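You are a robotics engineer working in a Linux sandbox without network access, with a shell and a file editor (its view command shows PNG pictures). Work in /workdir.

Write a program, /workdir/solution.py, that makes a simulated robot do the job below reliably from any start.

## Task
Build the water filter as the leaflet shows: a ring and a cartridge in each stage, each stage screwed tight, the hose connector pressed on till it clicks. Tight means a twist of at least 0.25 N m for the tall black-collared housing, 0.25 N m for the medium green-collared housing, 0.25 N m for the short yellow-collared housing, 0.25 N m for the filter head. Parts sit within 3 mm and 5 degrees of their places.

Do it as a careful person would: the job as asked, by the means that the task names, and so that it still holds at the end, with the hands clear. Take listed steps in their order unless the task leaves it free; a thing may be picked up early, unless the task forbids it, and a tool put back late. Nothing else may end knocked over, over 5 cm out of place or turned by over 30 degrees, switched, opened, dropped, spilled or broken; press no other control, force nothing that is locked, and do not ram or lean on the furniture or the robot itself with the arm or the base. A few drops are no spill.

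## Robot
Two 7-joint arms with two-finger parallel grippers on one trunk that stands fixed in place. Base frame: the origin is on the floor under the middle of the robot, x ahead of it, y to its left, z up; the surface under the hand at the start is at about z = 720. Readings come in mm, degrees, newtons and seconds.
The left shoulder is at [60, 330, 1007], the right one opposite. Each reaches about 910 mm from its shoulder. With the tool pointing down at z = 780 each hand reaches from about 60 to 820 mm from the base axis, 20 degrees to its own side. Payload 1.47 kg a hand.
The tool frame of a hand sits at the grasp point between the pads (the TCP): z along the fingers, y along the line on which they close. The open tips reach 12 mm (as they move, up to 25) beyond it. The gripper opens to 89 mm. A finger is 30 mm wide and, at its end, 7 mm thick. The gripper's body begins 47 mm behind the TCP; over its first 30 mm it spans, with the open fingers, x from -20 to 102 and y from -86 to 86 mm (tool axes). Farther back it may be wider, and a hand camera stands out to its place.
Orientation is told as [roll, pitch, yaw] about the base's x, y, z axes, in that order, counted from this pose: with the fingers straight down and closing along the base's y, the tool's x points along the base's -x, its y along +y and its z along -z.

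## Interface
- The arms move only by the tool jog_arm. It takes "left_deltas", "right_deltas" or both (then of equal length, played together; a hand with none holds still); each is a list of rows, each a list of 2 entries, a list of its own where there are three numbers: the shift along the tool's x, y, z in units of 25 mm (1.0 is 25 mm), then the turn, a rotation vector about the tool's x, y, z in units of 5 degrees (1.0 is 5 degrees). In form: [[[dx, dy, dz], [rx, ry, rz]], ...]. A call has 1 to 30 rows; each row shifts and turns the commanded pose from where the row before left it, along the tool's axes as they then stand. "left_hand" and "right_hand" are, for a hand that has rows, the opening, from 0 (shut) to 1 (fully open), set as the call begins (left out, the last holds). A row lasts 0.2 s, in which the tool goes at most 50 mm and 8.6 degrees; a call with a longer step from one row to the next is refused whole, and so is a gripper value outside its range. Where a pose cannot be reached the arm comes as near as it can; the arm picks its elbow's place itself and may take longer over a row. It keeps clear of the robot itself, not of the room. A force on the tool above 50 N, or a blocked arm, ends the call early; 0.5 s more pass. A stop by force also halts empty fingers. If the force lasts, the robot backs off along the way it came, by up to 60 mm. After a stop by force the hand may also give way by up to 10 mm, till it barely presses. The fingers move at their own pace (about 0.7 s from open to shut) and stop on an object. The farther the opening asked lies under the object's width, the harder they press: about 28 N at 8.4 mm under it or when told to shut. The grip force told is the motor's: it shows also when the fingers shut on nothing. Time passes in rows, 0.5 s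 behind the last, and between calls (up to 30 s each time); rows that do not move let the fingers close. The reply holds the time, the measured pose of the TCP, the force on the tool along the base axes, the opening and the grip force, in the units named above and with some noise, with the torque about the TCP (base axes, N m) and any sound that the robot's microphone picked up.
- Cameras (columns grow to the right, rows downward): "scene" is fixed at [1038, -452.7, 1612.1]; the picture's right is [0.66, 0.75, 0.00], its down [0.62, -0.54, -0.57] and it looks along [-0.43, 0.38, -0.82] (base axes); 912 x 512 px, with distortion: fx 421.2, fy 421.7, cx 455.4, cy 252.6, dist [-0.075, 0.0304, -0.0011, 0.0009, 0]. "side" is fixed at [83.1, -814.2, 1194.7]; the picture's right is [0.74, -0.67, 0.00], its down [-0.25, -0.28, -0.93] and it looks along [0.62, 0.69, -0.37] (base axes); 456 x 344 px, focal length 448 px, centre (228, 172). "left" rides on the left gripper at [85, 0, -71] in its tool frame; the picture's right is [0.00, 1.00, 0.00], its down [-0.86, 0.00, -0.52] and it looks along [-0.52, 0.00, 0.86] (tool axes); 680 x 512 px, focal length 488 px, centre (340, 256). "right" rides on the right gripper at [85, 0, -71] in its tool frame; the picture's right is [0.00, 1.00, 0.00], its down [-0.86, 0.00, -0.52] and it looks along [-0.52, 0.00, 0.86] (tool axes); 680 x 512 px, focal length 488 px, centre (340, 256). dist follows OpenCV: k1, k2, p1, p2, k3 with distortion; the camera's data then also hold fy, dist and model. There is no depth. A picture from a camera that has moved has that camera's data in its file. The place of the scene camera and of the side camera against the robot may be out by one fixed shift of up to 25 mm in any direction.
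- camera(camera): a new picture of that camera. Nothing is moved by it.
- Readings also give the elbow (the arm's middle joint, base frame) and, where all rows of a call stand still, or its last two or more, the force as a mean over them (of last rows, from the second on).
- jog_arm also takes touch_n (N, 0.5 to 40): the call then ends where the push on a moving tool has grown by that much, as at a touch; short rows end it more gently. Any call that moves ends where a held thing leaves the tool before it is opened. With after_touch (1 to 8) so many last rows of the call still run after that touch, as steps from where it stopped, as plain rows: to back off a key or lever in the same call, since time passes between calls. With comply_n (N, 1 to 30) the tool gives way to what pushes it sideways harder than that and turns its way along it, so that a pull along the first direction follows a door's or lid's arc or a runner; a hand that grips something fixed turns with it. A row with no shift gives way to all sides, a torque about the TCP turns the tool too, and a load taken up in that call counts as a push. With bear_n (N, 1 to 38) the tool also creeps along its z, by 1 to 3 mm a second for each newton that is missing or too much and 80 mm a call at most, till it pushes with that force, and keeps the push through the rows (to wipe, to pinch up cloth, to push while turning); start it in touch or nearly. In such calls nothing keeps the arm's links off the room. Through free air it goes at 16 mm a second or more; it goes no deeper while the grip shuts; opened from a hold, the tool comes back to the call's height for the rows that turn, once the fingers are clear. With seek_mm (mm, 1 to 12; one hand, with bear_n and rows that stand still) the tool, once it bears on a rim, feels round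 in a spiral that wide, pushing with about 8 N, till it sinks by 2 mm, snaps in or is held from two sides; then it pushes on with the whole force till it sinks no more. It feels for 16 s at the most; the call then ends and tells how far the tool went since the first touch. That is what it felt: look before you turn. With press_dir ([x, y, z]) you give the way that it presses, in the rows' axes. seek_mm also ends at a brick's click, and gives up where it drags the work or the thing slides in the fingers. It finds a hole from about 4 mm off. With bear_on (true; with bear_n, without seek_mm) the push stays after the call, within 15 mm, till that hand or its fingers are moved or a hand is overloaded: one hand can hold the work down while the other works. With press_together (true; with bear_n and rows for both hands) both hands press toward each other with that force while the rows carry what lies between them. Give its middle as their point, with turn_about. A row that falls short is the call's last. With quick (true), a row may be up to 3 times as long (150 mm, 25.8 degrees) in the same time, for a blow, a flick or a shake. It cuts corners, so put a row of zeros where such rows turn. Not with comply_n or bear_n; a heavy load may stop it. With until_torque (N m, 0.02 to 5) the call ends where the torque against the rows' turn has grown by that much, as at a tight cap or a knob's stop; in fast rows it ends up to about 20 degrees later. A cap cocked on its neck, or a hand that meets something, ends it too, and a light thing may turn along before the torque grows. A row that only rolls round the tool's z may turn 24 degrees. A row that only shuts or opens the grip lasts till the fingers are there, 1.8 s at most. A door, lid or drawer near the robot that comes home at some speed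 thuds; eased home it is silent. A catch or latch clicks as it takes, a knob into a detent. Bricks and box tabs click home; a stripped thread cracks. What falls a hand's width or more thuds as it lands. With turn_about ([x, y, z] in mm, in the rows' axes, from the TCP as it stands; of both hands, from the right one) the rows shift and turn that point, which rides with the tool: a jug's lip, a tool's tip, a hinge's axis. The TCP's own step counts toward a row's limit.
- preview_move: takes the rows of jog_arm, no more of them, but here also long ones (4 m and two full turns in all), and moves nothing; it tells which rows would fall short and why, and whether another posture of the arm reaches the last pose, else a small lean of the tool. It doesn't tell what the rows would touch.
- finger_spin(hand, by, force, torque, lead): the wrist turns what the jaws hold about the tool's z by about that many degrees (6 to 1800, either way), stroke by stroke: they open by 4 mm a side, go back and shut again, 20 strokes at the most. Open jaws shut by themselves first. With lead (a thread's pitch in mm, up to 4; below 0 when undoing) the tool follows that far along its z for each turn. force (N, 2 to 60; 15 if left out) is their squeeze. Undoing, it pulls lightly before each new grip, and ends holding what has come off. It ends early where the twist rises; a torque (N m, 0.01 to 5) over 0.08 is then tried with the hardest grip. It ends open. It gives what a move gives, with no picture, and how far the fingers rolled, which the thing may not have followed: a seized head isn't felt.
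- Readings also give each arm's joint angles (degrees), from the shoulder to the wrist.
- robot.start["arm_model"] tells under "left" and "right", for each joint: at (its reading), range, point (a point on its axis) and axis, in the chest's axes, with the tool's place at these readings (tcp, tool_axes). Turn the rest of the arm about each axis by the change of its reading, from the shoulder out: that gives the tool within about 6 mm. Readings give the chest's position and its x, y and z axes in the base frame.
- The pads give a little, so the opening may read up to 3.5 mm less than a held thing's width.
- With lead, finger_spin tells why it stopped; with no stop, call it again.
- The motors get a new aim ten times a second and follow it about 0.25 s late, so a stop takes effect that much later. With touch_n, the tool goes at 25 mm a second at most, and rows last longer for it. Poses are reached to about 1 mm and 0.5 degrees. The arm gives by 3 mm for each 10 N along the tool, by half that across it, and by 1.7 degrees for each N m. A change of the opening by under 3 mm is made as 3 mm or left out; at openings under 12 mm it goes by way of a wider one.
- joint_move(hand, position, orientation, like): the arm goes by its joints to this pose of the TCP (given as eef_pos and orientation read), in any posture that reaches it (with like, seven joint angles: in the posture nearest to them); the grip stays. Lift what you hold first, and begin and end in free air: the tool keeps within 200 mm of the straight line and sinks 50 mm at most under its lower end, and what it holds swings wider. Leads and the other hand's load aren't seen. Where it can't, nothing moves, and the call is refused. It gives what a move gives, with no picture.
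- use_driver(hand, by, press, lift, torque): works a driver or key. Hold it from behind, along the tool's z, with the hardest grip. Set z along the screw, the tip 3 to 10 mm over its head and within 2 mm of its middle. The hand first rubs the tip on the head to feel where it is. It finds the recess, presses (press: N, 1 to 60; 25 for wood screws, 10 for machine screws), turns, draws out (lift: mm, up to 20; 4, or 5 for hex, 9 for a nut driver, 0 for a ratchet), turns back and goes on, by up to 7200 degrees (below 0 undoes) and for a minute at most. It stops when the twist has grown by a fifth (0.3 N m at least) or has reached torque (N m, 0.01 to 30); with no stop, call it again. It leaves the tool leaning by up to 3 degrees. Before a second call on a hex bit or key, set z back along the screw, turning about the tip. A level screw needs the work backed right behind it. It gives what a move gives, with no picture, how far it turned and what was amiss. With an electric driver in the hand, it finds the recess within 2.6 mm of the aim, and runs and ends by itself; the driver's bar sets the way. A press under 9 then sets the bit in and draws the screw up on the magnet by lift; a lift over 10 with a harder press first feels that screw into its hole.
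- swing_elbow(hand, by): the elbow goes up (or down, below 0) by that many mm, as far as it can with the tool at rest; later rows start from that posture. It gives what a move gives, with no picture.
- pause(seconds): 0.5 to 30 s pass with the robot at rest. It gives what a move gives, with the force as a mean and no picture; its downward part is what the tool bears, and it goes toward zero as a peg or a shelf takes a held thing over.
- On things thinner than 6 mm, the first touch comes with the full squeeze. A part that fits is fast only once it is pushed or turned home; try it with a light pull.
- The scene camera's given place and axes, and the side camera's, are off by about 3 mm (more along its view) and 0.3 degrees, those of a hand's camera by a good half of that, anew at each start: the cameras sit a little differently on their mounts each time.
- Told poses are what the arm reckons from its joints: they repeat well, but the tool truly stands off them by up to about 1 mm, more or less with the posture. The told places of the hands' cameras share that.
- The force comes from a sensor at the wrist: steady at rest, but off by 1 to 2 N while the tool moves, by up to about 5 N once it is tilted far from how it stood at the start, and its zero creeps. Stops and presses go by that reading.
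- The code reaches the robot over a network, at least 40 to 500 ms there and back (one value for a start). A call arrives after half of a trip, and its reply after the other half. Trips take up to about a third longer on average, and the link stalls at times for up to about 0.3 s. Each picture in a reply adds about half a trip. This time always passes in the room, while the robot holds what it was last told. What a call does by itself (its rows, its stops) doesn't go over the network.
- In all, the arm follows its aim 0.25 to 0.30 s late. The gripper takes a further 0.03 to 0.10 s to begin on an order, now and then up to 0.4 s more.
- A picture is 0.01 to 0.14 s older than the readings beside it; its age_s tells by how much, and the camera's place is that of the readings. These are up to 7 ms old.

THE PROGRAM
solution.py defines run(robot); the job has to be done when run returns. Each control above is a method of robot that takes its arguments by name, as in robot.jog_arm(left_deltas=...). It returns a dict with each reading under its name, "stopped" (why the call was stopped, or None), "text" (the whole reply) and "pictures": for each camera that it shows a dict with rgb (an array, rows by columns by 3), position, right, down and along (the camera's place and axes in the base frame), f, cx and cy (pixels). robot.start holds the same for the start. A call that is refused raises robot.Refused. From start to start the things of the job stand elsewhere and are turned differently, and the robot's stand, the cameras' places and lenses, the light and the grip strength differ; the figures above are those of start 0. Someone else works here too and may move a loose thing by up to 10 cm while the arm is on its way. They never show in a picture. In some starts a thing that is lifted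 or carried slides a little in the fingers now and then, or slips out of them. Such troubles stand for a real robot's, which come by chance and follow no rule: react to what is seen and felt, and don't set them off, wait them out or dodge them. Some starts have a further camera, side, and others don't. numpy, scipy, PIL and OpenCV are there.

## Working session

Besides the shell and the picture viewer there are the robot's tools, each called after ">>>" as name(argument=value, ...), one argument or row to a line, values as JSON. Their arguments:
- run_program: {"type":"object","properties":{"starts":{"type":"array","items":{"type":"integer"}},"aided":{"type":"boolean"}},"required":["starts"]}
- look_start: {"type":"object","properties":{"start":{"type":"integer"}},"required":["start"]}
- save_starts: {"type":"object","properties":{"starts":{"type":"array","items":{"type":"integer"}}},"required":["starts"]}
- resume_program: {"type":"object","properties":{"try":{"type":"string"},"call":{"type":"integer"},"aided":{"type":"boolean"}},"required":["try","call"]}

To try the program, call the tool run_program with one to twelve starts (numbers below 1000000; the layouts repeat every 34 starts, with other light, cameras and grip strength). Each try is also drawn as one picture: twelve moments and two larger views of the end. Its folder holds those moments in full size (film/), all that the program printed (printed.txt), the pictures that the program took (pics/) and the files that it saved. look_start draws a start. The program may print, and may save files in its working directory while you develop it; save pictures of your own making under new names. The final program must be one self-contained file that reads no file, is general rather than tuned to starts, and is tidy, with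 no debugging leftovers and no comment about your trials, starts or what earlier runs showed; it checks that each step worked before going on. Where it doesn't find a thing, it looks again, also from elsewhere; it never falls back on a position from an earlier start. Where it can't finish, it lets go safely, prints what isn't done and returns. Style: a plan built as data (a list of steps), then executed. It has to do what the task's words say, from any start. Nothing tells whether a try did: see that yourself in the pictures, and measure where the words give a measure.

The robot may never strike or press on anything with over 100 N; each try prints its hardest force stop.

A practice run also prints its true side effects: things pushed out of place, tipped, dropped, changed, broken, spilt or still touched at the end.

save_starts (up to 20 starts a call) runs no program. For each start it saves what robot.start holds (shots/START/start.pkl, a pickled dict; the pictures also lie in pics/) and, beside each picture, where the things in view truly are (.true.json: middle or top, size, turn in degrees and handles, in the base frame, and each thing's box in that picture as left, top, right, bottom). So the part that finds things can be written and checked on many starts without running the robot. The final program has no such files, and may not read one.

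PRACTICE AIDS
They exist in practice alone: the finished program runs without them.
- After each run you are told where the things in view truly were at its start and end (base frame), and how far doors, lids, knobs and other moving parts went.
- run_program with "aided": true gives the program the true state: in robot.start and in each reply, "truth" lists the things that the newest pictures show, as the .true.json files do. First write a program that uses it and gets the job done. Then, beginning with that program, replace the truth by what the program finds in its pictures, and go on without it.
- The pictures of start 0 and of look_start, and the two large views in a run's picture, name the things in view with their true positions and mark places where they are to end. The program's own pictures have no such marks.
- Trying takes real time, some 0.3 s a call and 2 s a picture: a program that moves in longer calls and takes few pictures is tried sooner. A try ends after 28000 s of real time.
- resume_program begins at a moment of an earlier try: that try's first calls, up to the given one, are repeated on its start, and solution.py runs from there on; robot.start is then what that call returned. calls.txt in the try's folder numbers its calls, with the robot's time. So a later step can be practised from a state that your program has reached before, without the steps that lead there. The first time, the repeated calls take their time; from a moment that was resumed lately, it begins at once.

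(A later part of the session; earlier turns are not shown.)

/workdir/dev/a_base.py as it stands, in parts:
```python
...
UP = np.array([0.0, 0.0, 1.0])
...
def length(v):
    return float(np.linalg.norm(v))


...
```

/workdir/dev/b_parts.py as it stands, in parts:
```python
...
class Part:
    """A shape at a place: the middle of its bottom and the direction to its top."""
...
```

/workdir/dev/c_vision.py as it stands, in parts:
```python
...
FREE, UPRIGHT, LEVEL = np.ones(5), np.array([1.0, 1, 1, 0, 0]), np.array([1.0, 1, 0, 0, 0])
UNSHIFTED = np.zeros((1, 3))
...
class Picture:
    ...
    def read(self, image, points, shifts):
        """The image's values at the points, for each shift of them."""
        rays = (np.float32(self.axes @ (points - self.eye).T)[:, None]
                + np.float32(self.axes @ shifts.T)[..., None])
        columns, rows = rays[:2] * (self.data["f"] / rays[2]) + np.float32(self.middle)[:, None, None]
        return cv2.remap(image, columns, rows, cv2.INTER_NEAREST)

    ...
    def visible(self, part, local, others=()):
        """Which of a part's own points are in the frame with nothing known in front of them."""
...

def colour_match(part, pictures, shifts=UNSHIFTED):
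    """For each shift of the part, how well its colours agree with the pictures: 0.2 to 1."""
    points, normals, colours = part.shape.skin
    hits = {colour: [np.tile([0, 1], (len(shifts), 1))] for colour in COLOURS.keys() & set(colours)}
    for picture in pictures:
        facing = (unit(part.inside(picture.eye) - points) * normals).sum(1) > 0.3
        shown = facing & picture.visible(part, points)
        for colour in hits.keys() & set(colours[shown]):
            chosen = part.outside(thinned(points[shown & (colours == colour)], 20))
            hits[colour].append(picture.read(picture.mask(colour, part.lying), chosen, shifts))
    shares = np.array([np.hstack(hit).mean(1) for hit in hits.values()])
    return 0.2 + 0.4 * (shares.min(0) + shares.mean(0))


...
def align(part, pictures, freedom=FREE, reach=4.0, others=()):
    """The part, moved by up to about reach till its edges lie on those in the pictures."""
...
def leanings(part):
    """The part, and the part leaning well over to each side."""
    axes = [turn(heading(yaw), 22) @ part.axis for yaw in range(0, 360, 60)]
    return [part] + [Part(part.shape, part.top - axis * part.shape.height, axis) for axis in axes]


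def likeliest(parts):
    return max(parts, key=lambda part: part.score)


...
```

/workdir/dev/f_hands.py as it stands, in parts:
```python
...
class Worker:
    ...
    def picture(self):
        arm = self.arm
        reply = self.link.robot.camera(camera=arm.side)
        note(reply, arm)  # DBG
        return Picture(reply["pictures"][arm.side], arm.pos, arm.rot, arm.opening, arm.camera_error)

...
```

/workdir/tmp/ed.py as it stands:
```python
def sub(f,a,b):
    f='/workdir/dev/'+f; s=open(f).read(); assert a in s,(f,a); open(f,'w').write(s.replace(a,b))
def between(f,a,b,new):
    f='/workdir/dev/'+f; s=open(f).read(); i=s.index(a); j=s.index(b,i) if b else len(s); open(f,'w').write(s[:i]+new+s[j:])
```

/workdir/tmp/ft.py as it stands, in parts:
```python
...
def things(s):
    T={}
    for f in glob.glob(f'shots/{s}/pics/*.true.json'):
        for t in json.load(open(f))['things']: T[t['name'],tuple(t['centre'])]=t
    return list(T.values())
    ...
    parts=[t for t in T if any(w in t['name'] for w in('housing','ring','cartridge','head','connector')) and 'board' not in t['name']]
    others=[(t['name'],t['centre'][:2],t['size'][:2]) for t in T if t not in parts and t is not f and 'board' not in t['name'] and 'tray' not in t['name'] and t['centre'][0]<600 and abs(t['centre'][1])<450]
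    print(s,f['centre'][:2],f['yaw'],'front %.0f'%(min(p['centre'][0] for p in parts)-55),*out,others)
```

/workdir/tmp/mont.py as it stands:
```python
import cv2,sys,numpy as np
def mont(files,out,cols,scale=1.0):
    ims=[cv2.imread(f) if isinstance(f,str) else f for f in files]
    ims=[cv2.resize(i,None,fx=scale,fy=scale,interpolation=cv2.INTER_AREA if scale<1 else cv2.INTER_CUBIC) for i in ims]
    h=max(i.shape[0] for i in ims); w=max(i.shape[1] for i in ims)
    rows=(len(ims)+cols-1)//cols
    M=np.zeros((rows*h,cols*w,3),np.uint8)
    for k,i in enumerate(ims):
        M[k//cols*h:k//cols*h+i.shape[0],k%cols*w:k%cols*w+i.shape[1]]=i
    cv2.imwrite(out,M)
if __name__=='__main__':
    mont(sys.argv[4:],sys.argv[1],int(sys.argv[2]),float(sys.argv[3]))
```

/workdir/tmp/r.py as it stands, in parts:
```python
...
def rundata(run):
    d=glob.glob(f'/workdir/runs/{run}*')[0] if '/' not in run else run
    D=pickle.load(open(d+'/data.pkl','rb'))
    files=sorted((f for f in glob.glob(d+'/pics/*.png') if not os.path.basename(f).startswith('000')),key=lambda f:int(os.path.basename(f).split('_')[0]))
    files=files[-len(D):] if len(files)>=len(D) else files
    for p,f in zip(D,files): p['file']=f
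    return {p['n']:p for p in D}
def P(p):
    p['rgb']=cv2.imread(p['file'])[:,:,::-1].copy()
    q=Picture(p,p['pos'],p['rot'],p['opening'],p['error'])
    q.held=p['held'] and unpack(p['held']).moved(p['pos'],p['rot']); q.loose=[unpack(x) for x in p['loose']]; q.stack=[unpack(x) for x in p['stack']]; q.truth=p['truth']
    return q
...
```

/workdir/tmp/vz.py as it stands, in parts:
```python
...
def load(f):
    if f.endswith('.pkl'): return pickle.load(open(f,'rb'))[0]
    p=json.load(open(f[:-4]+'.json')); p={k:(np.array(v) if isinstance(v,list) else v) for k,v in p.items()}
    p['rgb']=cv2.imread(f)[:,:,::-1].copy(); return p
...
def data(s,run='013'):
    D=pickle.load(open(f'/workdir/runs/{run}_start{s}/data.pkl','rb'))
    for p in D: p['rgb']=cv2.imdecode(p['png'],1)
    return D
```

```bash
cd /workdir && sed -i "s/t\['size'\]\[:2\]) for t in T if/t.get('size',[0,0])[:2]) for t in T if 'centre' in t and/" tmp/ft.py && sed -i "s/T\[t\['name'\],tuple(t\['centre'\])\]=t/T[t['name'],tuple(t.get('centre',()))]=t/" tmp/ft.py && python3 tmp/ft.py 2>&1 | cut -c1-220; python3 - <<'E'
import json
t=json.load(open('/workdir/shots/0/pics/000_scene.true.json'))
for x in t['things'][14:]: print(x)
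E
```

```text
0 [666.0, 36.0] -85.0 front 505 board y-239 gap 47 xmin 515 yaw -91 sz [230.0, 220.0, 17.0] []
1 [626.0, 174.0] -177.0 front 496 board y-242 gap 51 xmin 505 yaw -94 sz [230.0, 220.0, 17.0] [('blue t-shirt', [463.0, -356.0], [0, 0])]
2 [657.0, 18.0] -96.0 front 495  tray y+212 gap 36 xmin 520 yaw -90 sz [200.0, 220.0, 16.0] board y-226 gap 29 xmin 508 yaw -87 sz [230.0, 220.0, 17.0] []
3 [640.0, 119.0] -99.0 front 496  tray y+209 gap 26 xmin 507 yaw -88 sz [200.0, 220.0, 16.0] board y-218 gap 20 xmin 506 yaw -92 sz [230.0, 220.0, 17.0] []
4 [702.0, 85.0] -86.0 front 546 board y-240 gap 51 xmin 570 yaw -90 sz [230.0, 220.0, 17.0] []
5 [656.0, 168.0] -79.0 front 505  tray y+216 gap 33 xmin 510 yaw -91 sz [200.0, 220.0, 16.0] board y-223 gap 27 xmin 520 yaw -90 sz [230.0, 220.0, 17.0] []
6 [653.0, -44.0] -92.0 front 492 board y-211 gap 24 xmin 520 yaw -90 sz [230.0, 220.0, 17.0] []
7 [691.0, 107.0] -98.0 front 555  tray y+216 gap 36 xmin 552 yaw -89 sz [200.0, 220.0, 16.0] board y-212 gap 19 xmin 570 yaw -90 sz [230.0, 220.0, 17.0] []
8 [661.0, 179.0] 10.0 front 551  tray y+204 gap 24 xmin 556 yaw -88 sz [200.0, 220.0, 16.0] [('blue t-shirt', [513.0, -356.0], [0, 0])]
9 [694.0, -39.0] -92.0 front 551 []
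10 [719.0, 15.0] -95.0 front 556  tray y+212 gap 33 xmin 551 yaw -92 sz [200.0, 220.0, 16.0] board y-220 gap 30 xmin 570 yaw -90 sz [230.0, 220.0, 17.0] []
11 [692.0, 18.0] 160.0 front 552  tray y+212 gap 27 xmin 570 yaw -90 sz [200.0, 220.0, 16.0] []
12 [641.0, 119.0] 12.0 front 498  tray y+217 gap 35 xmin 516 yaw -92 sz [200.0, 220.0, 16.0] [('blue t-shirt', [464.0, -406.0], [0, 0])]
13 [696.0, 122.0] -100.0 front 552 [('blue t-shirt', [513.0, -406.0], [0, 0])]
14 [688.0, 60.0] -96.0 front 553  tray y+212 gap 28 xmin 541 yaw -86 sz [200.0, 220.0, 16.0] []
15 [699.0, 53.0] -92.0 front 555 board y-208 gap 21 xmin 570 yaw -90 sz [230.0, 220.0, 17.0]  tray y+231 gap 57 xmin 562 yaw -89 sz [200.0, 220.0, 16.0] []
16 [612.0, 9.0] -93.0 front 501  tray y+221 gap 48 xmin 520 yaw -90 sz [200.0, 220.0, 16.0] []
17 [652.0, 115.0] -92.0 front 505  tray y+206 gap 21 xmin 496 yaw -97 sz [200.0, 220.0, 16.0] [('blue t-shirt', [463.0, -406.0], [0, 0])]
18 [709.0, 75.0] 93.0 front 597 board y-230 gap 42 xmin 620 yaw -90 sz [230.0, 220.0, 17.0] []
19 [638.0, -43.0] -84.0 front 493 board y-219 gap 24 xmin 510 yaw -88 sz [230.0, 220.0, 17.0]  tray y+193 gap 17 xmin 517 yaw -90 sz [200.0, 220.0, 16.0] []
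20 [632.0, 34.0] -82.0 front 497  tray y+195 gap 15 xmin 519 yaw -89 sz [200.0, 220.0, 16.0] board y-243 gap 46 xmin 510 yaw -92 sz [230.0, 220.0, 17.0] []
21 [685.0, -31.0] 157.0 front 555  tray y+211 gap 24 xmin 570 yaw -90 sz [200.0, 220.0, 16.0] board y-224 gap 22 xmin 570 yaw -90 sz [230.0, 220.0, 17.0] []
22 [632.0, -19.0] -9.0 front 507  tray y+199 gap 24 xmin 520 yaw -90 sz [200.0, 220.0, 16.0] board y-248 gap 52 xmin 516 yaw -93 sz [230.0, 220.0, 17.0] []
23 [640.0, -21.0] -82.0 front 506 board y-232 gap 37 xmin 517 yaw -91 sz [230.0, 220.0, 17.0] []
24 [616.0, 65.0] 100.0 front 502  tray y+215 gap 35 xmin 520 yaw -90 sz [200.0, 220.0, 16.0] []
25 [703.0, 133.0] -7.0 front 559  tray y+197 gap 24 xmin 570 yaw -90 sz [200.0, 220.0, 16.0] [('blue t-shirt', [513.0, -406.0], [0, 0])]
26 [668.0, 37.0] -92.0 front 496  tray y+193 gap 21 xmin 520 yaw -90 sz [200.0, 220.0, 16.0] board y-238 gap 43 xmin 505 yaw -94 sz [230.0, 220.0, 17.0] []
27 [624.0, 71.0] -102.0 front 498  tray y+209 gap 27 xmin 520 yaw -90 sz [200.0, 220.0, 16.0] []
28 [621.0, 117.0] -19.0 front 505  tray y+218 gap 30 xmin 517 yaw -88 sz [200.0, 220.0, 16.0] [('blue t-shirt', [463.0, -406.0], [0, 0])]
29 [663.0, 116.0] 114.0 front 554  tray y+214 gap 24 xmin 570 yaw -90 sz [200.0, 220.0, 16.0] [('blue t-shirt', [513.0, -406.0], [0, 0])]
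30 [699.0, 76.0] -88.0 front 550 board y-231 gap 44 xmin 570 yaw -90 sz [230.0, 220.0, 17.0] []
31 [690.0, 177.0] -95.0 front 559 board y-232 gap 42 xmin 570 yaw -90 sz [230.0, 220.0, 17.0]  tray y+205 gap 22 xmin 560 yaw -86 sz [200.0, 220.0, 16.0] []
32 [634.0, 70.0] -95.0 front 499 board y-239 gap 49 xmin 514 yaw -90 sz [230.0, 220.0, 17.0] []
33 [642.0, 129.0] -101.0 front 505  tray y+197 gap 16 xmin 524 yaw -90 sz [200.0, 220.0, 16.0] board y-234 gap 38 xmin 520 yaw -90 sz [230.0, 220.0, 17.0] []
{'name': 'cartridge board', 'centre': [627.0, -203.0, 728.0], 'size': [230.0, 220.0, 17.0], 'yaw': -91.0, 'tilt': 0, 'foot_top_z': [720.0, 737.0], 'box': [356, 244, 490, 365]}
{'name': 'blue t-shirt', 'centre': [463.0, -506.0, 765.0], 'corners': [[544.0, -411.0, 725.0], [418.0, -388.0, 730.0], [376.0, -591.0, 788.0], [558.0, -609.0, 735.0]], 'top_z': 861.0, 'own_corners': [[563.0, -550.0, 722.0], [530.0, -531.0, 721.0], [560.0, -466.0, 750.0], [560.0, -481.0, 724.0]], 'lies_open': 0.12, 'neck': [405.0, -484.0, 798.0], 'box': [205, 274, 329, 389]}
```

```bash
cd /workdir && tail -45 solution.py | cut -c1-220; grep -v "stops so far" runs/022_start57/printed.txt | cut -c1-200 | head -70
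```

```text
    t = true_of(part)
    s = "%s %s t%.0f s%.2f" % (part.shape.name[:4], part.centre.round().astype(int), part.tilt, part.score)
    return s + (" err%s T%.0f" % (part.centre - t["centre"], t["tilt"]) if t else "")
def log(*a):
    DBG["lines"].append(" ".join(["%4d %4.0f" % (DBG["n"], DBG["b"].link.readings["time_s"])] + [str(x) for x in a]))
    print(DBG["lines"][-1])
def end_log():
    pickle.dump(DBG["pics"], open("data.pkl", "wb"))
    print(" " * 2500)
def yaws():
    return [(t["name"][:4], t["yaw"]) for t in DBG["truth"] if NAMES.get(t["name"]) in (FOOT, TALL, MEDIUM, SHORT, HEAD) and length((t["centre"] - DBG["b"].room.stack[0].base)[:2]) < 10]

STATE={'first': [('foot', [640.63, -22.36, 720.77], [-0.0042, 0.0015, 1.0]), ('tall housing', [683.51, 224.18, 723.85], [-0.0107, 0.0004, 0.9999]), ('medium housing', [682.14, 131.77, 725.7], [-0.012, 0.0062, 0.9999]), (
def run(robot):
    b=Builder(robot); start_log(b); SH={s.name:s for s in KIT}; U=lambda q:q and Part(SH[q[0]],np.array(q[1]),unit(q[2]),0.8)
    if STATE['first']:
        b.room=Room([U(q) for q in STATE['first']]); b.room.loose=[U(q) for q in STATE['loose']]; b.room.stack=[U(q) for q in STATE['stack']]; b.surveys=1
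    for a in b.arms:
        a.camera_error=np.array(STATE['err'].get(a.side,[0.]*6))
        if a.side==STATE['side']: b.arm=a
    if STATE['held']:
        b.held=U(STATE['held']); b.grasp=Grasp(b.arm.pos,b.arm.rot,STATE['opening'],STATE['opening']+10,True)
    try: test(b)
    finally: end_log()
def test(b):
    arm=b.arm; ring=min((p for p in b.room.loose if p.shape is RING),key=lambda p:length(p.centre-arm.pos))
    yaw0=bearing(-arm.rot[:,0]); log('yaw0',yaw0, arm.read('joint angles'))
    for yaw,side,deep,shut in [(0,1,0.5,0.8),(0,1,0.5,8),(0,-1,0.5,6),(0,-1,2.5,0.8),(-90,1,0.5,0.8),(-90,-1,0.5,8),(-90,1,2.5,0.8),(-90,-1,2.5,7),(-20,1,0.5,0.8),(-20,-1,0.5,8),(-20,1,2.5,8),(-70,1,0.5,0.8),(-70,-1,0.5,
        rot=downward(yaw); pos=ring.base+side*RING_OFFSET*rot[:,1]+UP*tip_reach(10.8)
        arm.shift(pos+40*UP,rot,opening=19.8); arm.reach(pos+28*UP,rot,0.5)
        seen=align(ring,[b.picture()],LEVEL,5.0); b.room.update(ring,seen); ring=seen
        pos=ring.base+side*RING_OFFSET*rot[:,1]+UP*tip_reach(10.8)
        arm.reach(pos+28*UP,rot,0.3); f0=arm.force
        arm.shift(pos+5*UP,step=3.0); t=arm.shift(pos-0.5*UP,step=1.0,touch=3.0)
        if deep>1: arm.shift(arm.aim[0]-deep*UP,step=1.0)
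        z1,f1=arm.pos[2]-pos[2],arm.force[2]-f0[2]
        arm.grip(shut); w,ff,z2,f2=arm.opening,arm.read('finger_force'),arm.pos[2]-pos[2],arm.force[2]-f0[2]
        a=arm.aim[0]; w2=None
        if w>5:
            try: arm.shift(a+14*UP,step=7.0)
            except Trouble: pass
            w2=arm.opening; h=align(replace(ring,base=ring.base+UP*(arm.pos[2]-pos[2])),[b.picture()],FREE,4.0); w2='%.1f %s'%(w2,brief(h))
            arm.shift(pos+1*UP,step=3.0,touch=3.0)
        log('T',yaw,side,deep,shut,'|',t,'z %.1f F %.1f | w %.1f ff %.0f z %.1f F %.1f |'%(z1,f1,w,ff,z2,f2),w2)
        arm.grip(19.8); arm.shift(pos+30*UP,step=10.0)
   0  768 yaw0 -20.0 [  -5.8   37.9   18.8   96.3  -15.6   48.5 -140.2]
  12  784 T 0 1 0.5 0.8 | False z -0.5 F 0.1 | w 10.8 ff 28 z -0.2 F 0.9 | 10.8 ring [ 639 -248  752] t1 s0.66 err[-0.7  0.1 -0.2] T0
  26  803 T 0 1 0.5 8 | False z -0.9 F 0.3 | w 10.8 ff 14 z -0.8 F 0.5 | 10.8 ring [ 638 -247  753] t1 s0.66 err[-0.6  0.  -0.4] T0
  40  822 T 0 -1 0.5 6 | False z -0.6 F 0.1 | w 10.3 ff 16 z -0.4 F 0.2 | 10.3 ring [ 639 -247  752] t1 s0.67 err[-1.1  0.6 -0.1] T0
  55  843 T 0 -1 2.5 0.8 | False z -1.3 F 2.3 | w 10.3 ff 28 z -1.5 F 3.3 | 10.3 ring [ 639 -249  752] t0 s0.64 err[-0.9  0.2 -0.5] T1
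  66  861 T -90 1 0.5 0.8 | False z 0.4 F 0.7 | w 0.0 ff 23 z 0.6 F 1.0 | None
  80  880 T -90 -1 0.5 8 | False z -0.5 F 0.3 | w 10.0 ff 15 z -0.2 F 0.3 | 10.0 ring [ 635 -249  752] t1 s0.71 err[-0.7  0.5 -0.8] T0
  95  900 T -90 1 2.5 0.8 | False z -1.4 F 2.3 | w 10.0 ff 28 z -1.4 F 4.2 | 10.0 ring [ 636 -249  751] t1 s0.69 err[-0.4 -0.2 -0.2] T1
 110  921 T -90 -1 2.5 7 | False z -1.8 F 1.9 | w 10.0 ff 10 z -1.8 F 2.4 | 10.0 ring [ 635 -249  751] t0 s0.69 err[-0.5  0.2 -0.1] T0
 124  942 T -20 1 0.5 0.8 | False z -0.8 F -0.3 | w 10.0 ff 28 z -0.5 F 0.4 | 10.0 ring [ 636 -248  753] t1 s0.67 err[-1.2  0.8 -0.5] T0
 137  960 T -20 -1 0.5 8 | False z -0.2 F 0.1 | w 10.0 ff 16 z -0.1 F 0.3 | 9.6 ring [ 635 -249  752] t1 s0.68 err[-1.   0.1  0.2] T0
 152  981 T -20 1 2.5 8 | False z -1.3 F 2.6 | w 9.6 ff 16 z -1.5 F 2.8 | 9.6 ring [ 634 -248  751] t0 s0.67 err[-0.8  0.4  0. ] T0
 166 1001 T -70 1 0.5 0.8 | False z -0.7 F 0.3 | w 10.3 ff 28 z -0.3 F 1.1 | 10.3 ring [ 636 -248  752] t1 s0.70 err[-0.2  0.1 -0.5] T0
 180 1020 T -70 -1 0.5 8 | False z 0.1 F -0.3 | w 7.2 ff 0 z 0.6 F 0.9 | 7.2 ring [ 630 -244  749] t7 s0.48 err[-6.4  5.2  9.6] T0
 194 1040 T -70 1 2.5 8 | False z -1.5 F 1.8 | w 10.3 ff 16 z -1.7 F 3.5 | 10.3 ring [ 636 -249  752] t1 s0.69 err[-0.3  0.1 -0.3] T0
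                                                                                                                                                                                                        
```

```bash
cd /workdir && export OMP_NUM_THREADS=1 OPENBLAS_NUM_THREADS=1; cat tmp/rg.py; timeout 500 python3 tmp/rg.py 2>&1 | cut -c1-160 | tail -90
```

```text
exec(open('tmp/r.py').read())
import re
rows=[]
for r in sorted(glob.glob('runs/01[6-9]_*')+glob.glob('runs/02*_*')):
    if not os.path.exists(r+'/data.pkl'): continue
    D={p['n']:p for p in pickle.load(open(r+'/data.pkl','rb'))}
    L=open(r+'/printed.txt').read().splitlines(); last=None
    for i,l in enumerate(L):
        if ' last ring' in l: last=l
        m=re.search(r'grip w ([\d.]+) of 10.8 short (\S+) \[(.*)\]',l)
        if m and last:
            n=int(last.split()[0]); p=D[n]; c=np.array(re.search(r'\[(.*?)\]',last).group(1).split(),float)
            e=re.search(r'err\[(.*?)\] T(\d+)',last)
            if not e or abs(c[2]-739)>2.5 or int(e.group(2))>2: continue
            e=np.array(e.group(1).split(),float); T=c-e
            out=unit((p['pos']-c)*[1,1,0]); b=[t for t in p['truth'] if 'board' in t['name']]
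            yaw=b[0]['yaw'] if b else -90
            rel=abs((bearing(out)-yaw+90)%180-90)
            slip=any('held thing left' in x for x in L[i+1:i+2])
            rows.append((r[5:],float(m.group(1)),float(m.group(2)),float(m.group(3).split()[2]),rel,e[2],e@out,slip,T))
A=np.array([x[1:8] for x in rows],float); ok=A[:,0]>6
print(len(A),(~ok).sum())
for lo in range(0,90,10):
    m=(A[:,3]>=lo)&(A[:,3]<lo+10.01); 
    if m.any(): print(lo,m.sum(),'fail',(~ok&m).sum(),'w %.1f short %.1f Fz %.1f'%(A[m&ok,0].mean(),A[m,1].mean(),A[m,2].mean()))
for x in rows:
    if x[1]<9.6 or x[7]: print(x[0],'w %.1f short %.1f Fz %.1f rel %.0f ez %.1f eout %.1f'%x[1:7],'slip'*x[7],x[8].round())
151 14
0 24 fail 0 w 10.7 short 0.2 Fz 1.0
10 17 fail 2 w 9.9 short 0.4 Fz 0.9
20 3 fail 2 w 10.7 short 0.5 Fz 1.5
30 2 fail 1 w 10.8 short 0.6 Fz 2.2
40 2 fail 1 w 9.9 short 0.8 Fz 3.3
50 1 fail 0 w 9.1 short 0.6 Fz 2.6
60 62 fail 3 w 10.1 short 0.3 Fz 1.1
70 38 fail 5 w 9.9 short 0.3 Fz 1.1
80 2 fail 0 w 10.9 short -0.1 Fz 1.1
018_start18 w 9.1 short 0.9 Fz 2.0 rel 68 ez 0.2 eout 0.3 slip [ 742. -150.  739.]
018_start20 w 9.2 short 1.2 Fz 2.5 rel 67 ez 1.0 eout 0.0 slip [ 636. -204.  739.]
018_start4 w 9.5 short 1.3 Fz 0.4 rel 67 ez -1.3 eout 0.2  [ 692. -150.  739.]
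019_start1 w 0.0 short 0.7 Fz 0.4 rel 67 ez 0.8 eout -0.6  [ 552. -136.  739.]
019_start16 w 9.9 short -0.0 Fz 2.0 rel 68 ez -0.0 eout 0.5 slip [ 645. -288.  739.]
020_start52 w 10.1 short 0.5 Fz 0.4 rel 68 ez -0.8 eout 0.2 slip [ 664. -228.  739.]
020_start53 w 9.4 short -0.2 Fz 0.4 rel 70 ez -0.7 eout 0.6  [ 558. -259.  739.]
020_start53 w 0.0 short 0.7 Fz 2.9 rel 74 ez -0.4 eout -0.9  [ 636. -256.  739.]
020_start53 w 0.0 short 1.4 Fz 3.0 rel 41 ez -0.8 eout -0.0  [ 635. -256.  739.]
020_start53 w 0.0 short 0.4 Fz 1.5 rel 22 ez 0.1 eout 0.6  [ 638. -254.  739.]
020_start53 w 0.0 short 0.3 Fz 2.0 rel 74 ez -0.1 eout 0.8  [ 642. -332.  739.]
020_start53 w 0.0 short 0.4 Fz 0.6 rel 74 ez -0.3 eout -0.8  [ 644. -330.  739.]
020_start53 w 0.0 short 0.5 Fz 3.1 rel 24 ez -0.1 eout 0.7  [ 646. -331.  739.]
020_start53 w 0.0 short 0.7 Fz 3.6 rel 33 ez -0.3 eout -0.6  [ 644. -330.  739.]
020_start53 w 9.1 short 0.6 Fz 2.6 rel 58 ez -0.4 eout 1.3 slip [ 648. -325.  739.]
020_start57 w 0.0 short 0.1 Fz 0.7 rel 70 ez 0.2 eout 1.0  [ 562. -324.  739.]
020_start57 w 0.0 short 0.8 Fz 2.4 rel 71 ez 0.5 eout -0.6  [ 556. -324.  738.]
020_start57 w 9.2 short 0.5 Fz 1.3 rel 67 ez -0.1 eout 0.4 slip [ 641. -248.  739.]
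020_start57 w 0.0 short 1.3 Fz 0.8 rel 18 ez -0.2 eout 0.0  [ 640. -250.  739.]
020_start57 w 0.0 short 1.0 Fz 3.3 rel 18 ez 0.1 eout 0.1  [ 639. -250.  739.]
020_start57 w 0.0 short -0.0 Fz -0.6 rel 69 ez 0.2 eout 0.4  [ 637. -250.  739.]
020_start57 w 0.0 short 1.5 Fz 2.3 rel 68 ez -0.5 eout -0.6  [ 636. -251.  740.]
020_start58 w 9.5 short -0.1 Fz 0.7 rel 73 ez 0.2 eout 0.1  [ 641. -224.  739.]
```

```bash
cd /workdir && grep -v "stops so far" runs/020_start59/printed.txt | awk '/STEP press/{f=1} f' | cut -c1-260 | head -70; for s in 60 62 67 63 52 38 47; do echo == $s; grep -E " press [-0-9]" runs/020_start$s/printed.txt | cut -c1-100 | tail -6; done
```

```text
 741 1703 STEP press connector
 742 1709   park [ 2.  -0.2 -1.7  0.3 -0.7 -0.1  1. ]
 746 1717   seen conn [ 778 -254  734] t90 s0.83 err[-0.3 -0.1 -0.4] T90 0.74 0.73 moved 4.0
 746 1717   grasp right side cost 2.8 lean 10 w 27 lays
 751 1727   last conn [ 778 -254  734] t90 s0.79 err[-0.3 -0.  -0.4] T90 moved 0.1
 754 1736   grip w 27.5 of 27.4 short -0.2 [ 1.2 -0.4  0.5]
 756 1738   hold conn [ 778 -254  762] t90 s0.81 err[-0.4  0.5  0.3] T90 exp conn [ 777 -255  762] t90 s0.83 err[-0.6  0.5 -0.3] T90 d [ 0.3 -0.1 -0.5] ang 0.1
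 756 1738   set down at [ 511.4 -180.9  733.7] [-0.5  0.9  0. ] lean 10
 758 1745   hold conn [ 511 -182  759] t90 s0.84 err[-0.4 -0.3  0. ] T90 exp conn [ 511 -182  759] t90 s0.81 err[-0.3 -0.1  0.2] T90 d [-0.2 -0.1  0.1] ang 0.3
 763 1757   lower [ 0.1 -0.2  0.2] F [ 1.  -0.6  1.5]
 769 1768   seen conn [ 510 -180  735] t89 s0.97 err[-1.9  1.1  0.6] T90 0.83 0.90 moved 1.9
 769 1768   grasp right side cost 3.3 lean 34 w 25 
 774 1777   last conn [ 510 -180  735] t89 s0.85 err[-1.7  1.4  0.6] T90 moved 0.3
 777 1786   grip w 24.3 of 25.0 short 1.5 [-0.1  1.1  2.4]
 779 1788   hold conn [ 510 -182  761] t90 s0.85 err[-0.6  0.2  0.6] T90 exp conn [ 510 -181  761] t89 s0.97 err[-0.8  1.3  1.1] T90 d [-0.6 -0.4  1.1] ang 0.8
 779 1788   set down at [ 476.4 -180.9  743. ] [0. 0. 1.] lean 55
 781 1794   hold conn [ 476 -181  769] t0 s0.84 err[-0.6 -0.   0.7] T0 exp conn [ 477 -181  769] t0 s0.85 err[-0.4 -0.3  0.8] T0 d [0.  0.2 0.3] ang 0.3
 786 1806   lower [ 0.4 -0.   0.7] F [ 0.5 -1.2  2.6]
 792 1818   seen conn [ 476 -181  744] t0 s0.90 err[-0.6 -0.   0.6] T0 0.83 0.82 moved 0.3
 792 1818   grasp right top cost 0.0 lean 0 w 14 
 795 1823   last conn [ 476 -181  744] t0 s0.83 err[-0.8  0.3  0.6] T0 moved 0.4
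 798 1832   grip w 13.4 of 14.0 short -0.5 [ 0.9 -0.3  1.2]
 800 1834   hold conn [ 476 -182  771] t0 s0.62 err[ 0.3 -0.8  0.2] T0 exp conn [ 476 -181  772] t0 s0.90 err[ 0.2 -0.1  0.5] T0 d [-0.5 -0.4  0.3] ang 0.2
 802 1839   hold conn [ 500   60 1009] t1 s0.57 err[ 0.5 -0.3  0.2] T0 exp conn [ 499   59 1009] t0 s0.62 err[ 0.3 -0.7  0.2] T0 d [-0.1  0.5  0. ] ang 0.6
 802 1839   track 0.94 [-0.7 -0. ] head [460  70 947] t0 s0.00 err[-0.4 -0.7  0. ] T0
 809 1855   lower [ 0.5 -0.  11.7] F [ 1.2 -0.1  1.3]
 810 1857     press 11.6 [-0.6 -0.6  5. ] 
 811 1859     press 10.7 [-1.3 -0.8  8. ] 
 812 1861     press 9.9 [-0.8 -0.2 11.9] 
 813 1863     press 6.0 [0.1 0.1 9.3] 
 814 1866     press 5.7 [-0.9 -0.5 13.6] 
 815 1868     press 5.0 [-1.6 -1.1 16.7] 
 816 1870     press 4.0 [-0.9 -0.8 20.9] 
 817 1872     press 3.8 [-1.6 -1.3 24. ] 
 818 1874     press 3.2 [-1.7 -2.2 28.5] 
 819 1876     press 2.8 [-2.8 -2.8 31.8] 
press connector: the right arm was stopped: stopped in row 3 (right hand): the force on the tool passed its limit at 50 N (the readings are from after the stop); the commanded pose is now the measured one
 822 1882 STEP press connector
 824 1884   hold conn [ 499   59 1009] t1 s0.56 err[ 0.1 -0.6  0.4] T1 exp conn [ 500   60 1009] t0 s0.57 err[ 0.6 -0.3 -0.3] T1 d [ 0.4 -0.5 -0.7] ang 1.7
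 824 1884   track 0.93 [0.  0.1] head [460  70 947] t0 s0.00 err[-0.4 -0.6  0. ] T0
 830 1898   lower [ 0.8  0.8 14.7] F [ 1.2 -0.3  1.2]
 838 1912   eased 11.1
 839 1915     press 11.2 [-1.  -1.   5.7] 
 840 1917     press 10.6 [-2.  -1.7  9.7] 
 841 1919     press 9.9 [-1.  -0.8 11.8] 
 842 1921     press 5.6 [0.3 0.  9.3] 
 843 1923     press 5.5 [-2.  -2.2 14.4] 
 844 1925     press 5.1 [-2.5 -1.8 18.9] 
 845 1927     press 4.6 [-2.9 -1.4 22.6] 
 846 1929     press 4.3 [-2.  -2.  25.1] 
 847 1932     press 3.6 [-3.  -2.7 29.6] 
press connector: the right arm was stopped: stopped in row 4 (right hand): the force on the tool passed its limit at 50 N (the readings are from after the stop); the commanded pose is now the measured one
 850 1938 STEP press connector
 852 1940   hold conn [ 499   60 1009] t1 s0.60 err[-0.3 -0.8  0.2] T1 exp conn [ 499   60 1009] t1 s0.56 err[-0.2 -0.8 -0.1] T1 d [ 0.1 -0.  -0.3] ang 0.2
 852 1940   track 0.94 [-0.2 -0.1] head [459  70 947] t0 s0.00 err[-0.6 -0.7  0. ] T0
 858 1953   lower [ 0.3  0.4 14.3] F [ 1.4 -0.4  1.2]
 865 1965   eased 11.4
 866 1968     press 11.5 [-1.4 -0.8  5.5] 
 867 1970     press 11.0 [-1.7 -1.   8.3] 
 868 1972     press 10.2 [-0.3 -0.1 11.4] 
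 869 1974     press 5.8 [-0.2  0.1  8.8] 
 870 1976     press 5.7 [-2.3 -0.7 13.9] 
 871 1978     press 5.4 [-2.6 -1.6 18. ] 
 872 1980     press 5.1 [-3.4 -2.2 21.5] 
 873 1982     press 4.5 [-2.2 -1.5 25.4] 
 874 1984     press 4.1 [-2.8 -1.6 28.8] 
 875 1987     press 0.2 [-2.2 -1.1 28.1] snap
 887 2007   seen conn [460  70 976] t0 s0.91 err[ 0.  -1.1 -0.4] T0 0.83 0.79 moved 0.9
 887 2007   track 0.82 [-0.  -0.5] head [459  70 947] t0 s0.00 err[-0.6 -1.2  0. ] T0
 887 2007   seat off [ 0.7  0.  -0.4]
== 60
 778 1432     press 6.3 [ 0.1 -0.2  6.2] 
 779 1434     press 5.8 [-0.6 -1.3  9.9] 
 780 1436     press 4.9 [-1.5 -1.1 14.5] 
 781 1437     press 4.6 [-1.4 -0.9 17.8] 
 782 1439     press 3.7 [-0.7 -2.1 21.1] 
 783 1441     press -1.1 [-1.  -2.6 20. ] snap
== 62
 739 1482     press 4.7 [-0.9 -1.4 10.5] 
 740 1484     press 4.1 [-0.6 -2.  14.8] 
 741 1486     press 3.6 [-1.  -2.8 17.7] 
 742 1488     press 2.7 [-1.  -2.2 22.6] 
 743 1490     press 2.4 [-1.2 -2.9 25.6] 
 744 1492     press -1.1 [ 0.7 -1.5 23.8] snap
== 67
 804 1504     press 6.2 [0.7 1.1 4.1] 
 805 1506     press 4.8 [-0.4 -1.   7.8] 
 806 1508     press 3.9 [ 0.1 -0.1  9.9] 
 807 1510     press 3.5 [ 0.1 -0.7 13.2] 
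 808 1511     press 2.4 [-0.4 -1.5 16.1] 
 809 1513     press -1.7 [ 0.9 -1.1 14.3] snap
== 63
 817 1501     press 3.8 [-1.4 -0.5 10.4] 
 818 1503     press 2.8 [-0.4 -1.1 13. ] 
 819 1505     press 2.3 [-1.4 -1.4 17.4] 
 820 1506     press 1.8 [-1.2 -0.7 19.9] 
 821 1508     press 1.1 [-1.3 -1.3 22.9] 
 822 1510     press -3.3 [ 0.4 -1.2 22. ] snap
== 52
 877 1662     press 4.2 [-1.4 -1.9 16.7] 
 878 1664     press 3.7 [ 0.  -1.7 20.8] 
 879 1666     press 2.9 [-0.6 -2.4 23.8] 
 880 1668     press 1.3 [-0.3 -2.6 25.7] 
 881 1670     press 1.0 [-1.1 -3.6 29.5] 
 882 1671     press -2.8 [-0.4 -2.5 28.4] snap
== 38
 816 1395     press 7.6 [-0.9 -0.6  5.2] 
 817 1396     press 5.5 [-0.3 -1.   6.5] 
 818 1398     press 4.6 [-1.5 -1.8 10.6] 
 819 1399     press 4.1 [-1.5 -1.1 13.7] 
 820 1401     press 3.4 [-0.9 -1.5 16.7] 
 821 1402     press -0.8 [-0.3 -1.2 15.1] snap
== 47
 819 1438     press 4.8 [-1.1 -2.7 17.2] 
 820 1439     press 4.5 [-0.8 -1.5 20.8] 
 821 1441     press 4.1 [-1.4 -2.1 24. ] 
 822 1442     press 4.1 [-2.  -2.7 26.7] 
 823 1444     press 3.2 [-2.6 -3.7 30.1] 
 824 1446     press -0.2 [-0.5 -1.8 29. ] snap
```

```bash
cd /workdir && awk '/STEP press/{f=1} f' runs/020_start59/printed.txt | grep "!" | cut -c1-420 | head -12; ls runs/020_start59; grep -h -o "hardest[^,]*" -r runs/020_start59/*.txt | sort | uniq -c | head
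```

```text
 820 1878    ! jog_arm {'stopped': 'stopped in row 3 (right hand): the force on the tool passed its limit at 50 N (the readings are from after the stop); the commanded pose is now the measured one', 'heard': 'snap', 'stops so far': '1, the hardest at 50 N'}
 821 1880    ! jog_arm {'stops so far': '1, the hardest at 50 N'}
 822 1882    ! jog_arm {'heard': 'pop', 'stops so far': '1, the hardest at 50 N'}
 823 1884    ! jog_arm {'stops so far': '1, the hardest at 50 N'}
 825 1888    ! jog_arm {'stops so far': '1, the hardest at 50 N'}
 827 1892    ! jog_arm {'stops so far': '1, the hardest at 50 N'}
 828 1894    ! jog_arm {'stops so far': '1, the hardest at 50 N'}
 830 1898    ! jog_arm {'stops so far': '1, the hardest at 50 N'}
 831 1900    ! jog_arm {'stops so far': '1, the hardest at 50 N'}
 832 1902    ! jog_arm {'stops so far': '1, the hardest at 50 N'}
 833 1904    ! jog_arm {'stops so far': '1, the hardest at 50 N'}
 834 1905    ! jog_arm {'stops so far': '1, the hardest at 50 N'}
calls.txt
data.pkl
film
film.png
pics
printed.txt
solution.py
     62 hardest at 50 N'}
```

```bash
cd /workdir && export OMP_NUM_THREADS=1 OPENBLAS_NUM_THREADS=1; cat > tmp/e.py <<'E'
exec(open('/workdir/tmp/ed.py').read())
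sub('c_vision.py','''def colour_match(part, pictures, shifts=UNSHIFTED):''','''def colour_match(part, pictures, shifts=UNSHIFTED, others=()):''')
sub('c_vision.py','''shown = facing & picture.visible(part, points)''','''shown = facing & picture.visible(part, points, others)''')
E
python3 tmp/e.py; cat > tmp/cs.py <<'E'
exec(open('tmp/r.py').read())
import re
rows=[]
for r in sys.argv[1:]:
    if not os.path.exists(r+'/data.pkl'): continue
    D=rundata(r); ns=sorted(D)
    L=open(r+'/printed.txt').read().splitlines()
    for i,l in enumerate(L):
        m=re.match(r'\s*(\d+)\s+\d+\s+seen (\w+) \[(.*?)\] t(\d+) s([\d.]+)(?: err\[(.*?)\] T(\d+))? ([\d.]+) ([\d.]+)',l)
        if not m: continue
        n=int(m.group(1)); c=np.array(m.group(3).split(),float); sc=float(m.group(5))
        if sc<0.5 or min(float(m.group(8)),float(m.group(9)))<0.42 or n not in D: continue
        pics=[P(D[k]) for k in (ns[ns.index(n)-1],n)]; q=pics[1]
        cands=[p for p in q.loose+q.stack if p.shape.name[:4]==m.group(2)]
        if not cands: continue
        p0=min(cands,key=lambda p:length(p.centre-c)); others=[o for o in q.loose+q.stack if o is not p0 and length(o.centre-c)<130]
        ax=UP if int(m.group(4))<5 else p0.axis
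        p=align(Part(p0.shape,c-ax*p0.shape.height/2,ax),pics,FREE,3.0,others)
        if p.score<sc-0.1: p=likeliest([align(g,pics,FREE,10.0,others) for g in leanings(Part(p0.shape,c-p0.axis*p0.shape.height/2,p0.axis))])
        cm=float(colour_match(p,pics,others=others)[0])
        e=length(np.array(m.group(6).split(),float)) if m.group(6) else -1
        on=bool(q.stack) and length((c-q.stack[0].base)[:2])<10
        print(r[5:],n,m.group(2),'on' if on else 'off','s %.2f/%.2f col %.2f err %.1f t%s'%(sc,p.score,cm,e,m.group(4)),flush=True)
E
(python3 tmp/cs.py runs/020_start{38,47,52,53,57,58} runs/019_start{1,11,12,14,15,16} > tmp/cs1.txt 2>&1 &) ; timeout 560 python3 tmp/cs.py runs/020_start{59,60,62,63,65,67} runs/019_start{21,22,3,5,6,7} > tmp/cs2.txt 2>&1; wc -l tmp/cs?.txt
```

```text
  434 tmp/cs1.txt
  436 tmp/cs2.txt
  870 total
```

```bash
cd /workdir && cat tmp/cs?.txt | python3 -c "
import sys,collections,numpy as np
R=[l.split() for l in sys.stdin if len(l.split())==11]
G=collections.defaultdict(list)
for r in R: G[r[2],r[3]].append(r)
for k,v in sorted(G.items()):
    ok=[float(r[7]) for r in v if 0<=float(r[9])<4]
    print(k,len(v),np.round(np.percentile(ok,[0,2,10,50]),2) if ok else None)
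for r in R:
    if float(r[7])<0.5 or float(r[9])>5.5 or float(r[9])<0: print(*r)
"
```

```text
('carb', 'off') 42 [0.79 0.89 0.94 0.96]
('carb', 'on') 24 [0.89 0.89 0.92 0.97]
('conn', 'off') 41 [0.64 0.68 0.76 0.93]
('conn', 'on') 13 [0.54 0.56 0.62 0.79]
('felt', 'off') 36 [0.63 0.67 0.77 0.88]
('felt', 'on') 23 [0.57 0.61 0.68 0.8 ]
('foot', 'off') 33 [0.93 0.93 0.95 0.97]
('head', 'off') 16 [0.84 0.84 0.86 0.93]
('head', 'on') 39 [0.81 0.82 0.82 0.86]
('medi', 'off') 30 [0.69 0.69 0.69 0.79]
('medi', 'on') 72 [0.47 0.49 0.49 0.75]
('mesh', 'off') 29 [0.79 0.81 0.84 0.91]
('mesh', 'on') 14 [0.77 0.79 0.86 0.92]
('ring', 'off') 131 [0.84 0.88 0.9  0.94]
('ring', 'on') 87 [0.75 0.76 0.78 0.82]
('shor', 'off') 27 [0.63 0.66 0.76 0.84]
('shor', 'on') 60 [0.47 0.47 0.61 0.84]
('tall', 'off') 55 [0.53 0.54 0.54 0.65]
('tall', 'on') 72 [0.47 0.48 0.51 0.54]
('zeol', 'off') 42 [0.69 0.77 0.89 0.96]
('zeol', 'on') 24 [0.7  0.72 0.79 0.93]
020_start52 92 ring off s 1.13/1.12 col 0.90 err -1.0 t1
020_start53 163 ring on s 0.62/0.63 col 0.27 err 31.8 t1
020_start58 321 medi on s 0.95/0.95 col 0.49 err 1.7 t1
020_start58 325 medi on s 0.94/0.94 col 0.49 err 1.4 t1
020_start58 388 medi on s 0.93/0.93 col 0.49 err 1.5 t0
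019_start1 313 tall on s 0.89/0.89 col 0.47 err 1.0 t1
019_start1 452 zeol off s 0.85/0.83 col 0.94 err -1.0 t1
019_start11 303 tall on s 0.94/0.94 col 0.49 err 1.1 t0
019_start12 212 tall on s 0.94/0.95 col 0.48 err 1.2 t0
019_start12 460 medi on s 0.93/0.93 col 0.47 err 2.3 t1
019_start14 286 ring off s 1.14/1.14 col 0.93 err -1.0 t1
019_start14 363 medi on s 0.89/0.89 col 0.49 err 0.8 t0
019_start14 367 medi on s 0.87/0.87 col 0.49 err 1.1 t0
019_start14 429 medi on s 0.87/0.87 col 0.49 err 1.3 t0
019_start15 793 ring off s 1.05/1.05 col 0.93 err -1.0 t1
020_start60 410 medi on s 0.85/0.85 col 0.49 err 1.5 t0
020_start62 22 foot off s 0.90/0.90 col 0.97 err 5.8 t1
020_start65 288 tall on s 0.93/0.93 col 0.48 err 1.7 t1
020_start65 540 shor on s 0.97/0.97 col 0.47 err 0.7 t0
020_start65 544 shor on s 0.95/0.95 col 0.47 err 0.7 t0
019_start21 553 felt off s 0.56/0.57 col 0.67 err 243.6 t70
019_start22 576 shor off s 0.74/0.74 col 0.45 err -1.0 t179
019_start3 367 tall on s 0.90/0.92 col 0.49 err 0.6 t0
019_start3 730 felt off s 0.89/0.89 col 0.63 err 263.5 t1
019_start3 760 felt off s 0.89/0.89 col 0.42 err 388.7 t2
019_start3 783 felt on s 0.91/0.92 col 0.46 err 406.8 t2
019_start3 790 felt on s 0.95/0.96 col 0.47 err 407.1 t1
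019_start3 811 felt on s 0.87/0.92 col 0.46 err 406.6 t3
019_start6 577 zeol off s 0.93/0.93 col 0.96 err -1.0 t2
019_start7 533 shor on s 0.90/0.90 col 0.49 err 0.8 t0
```

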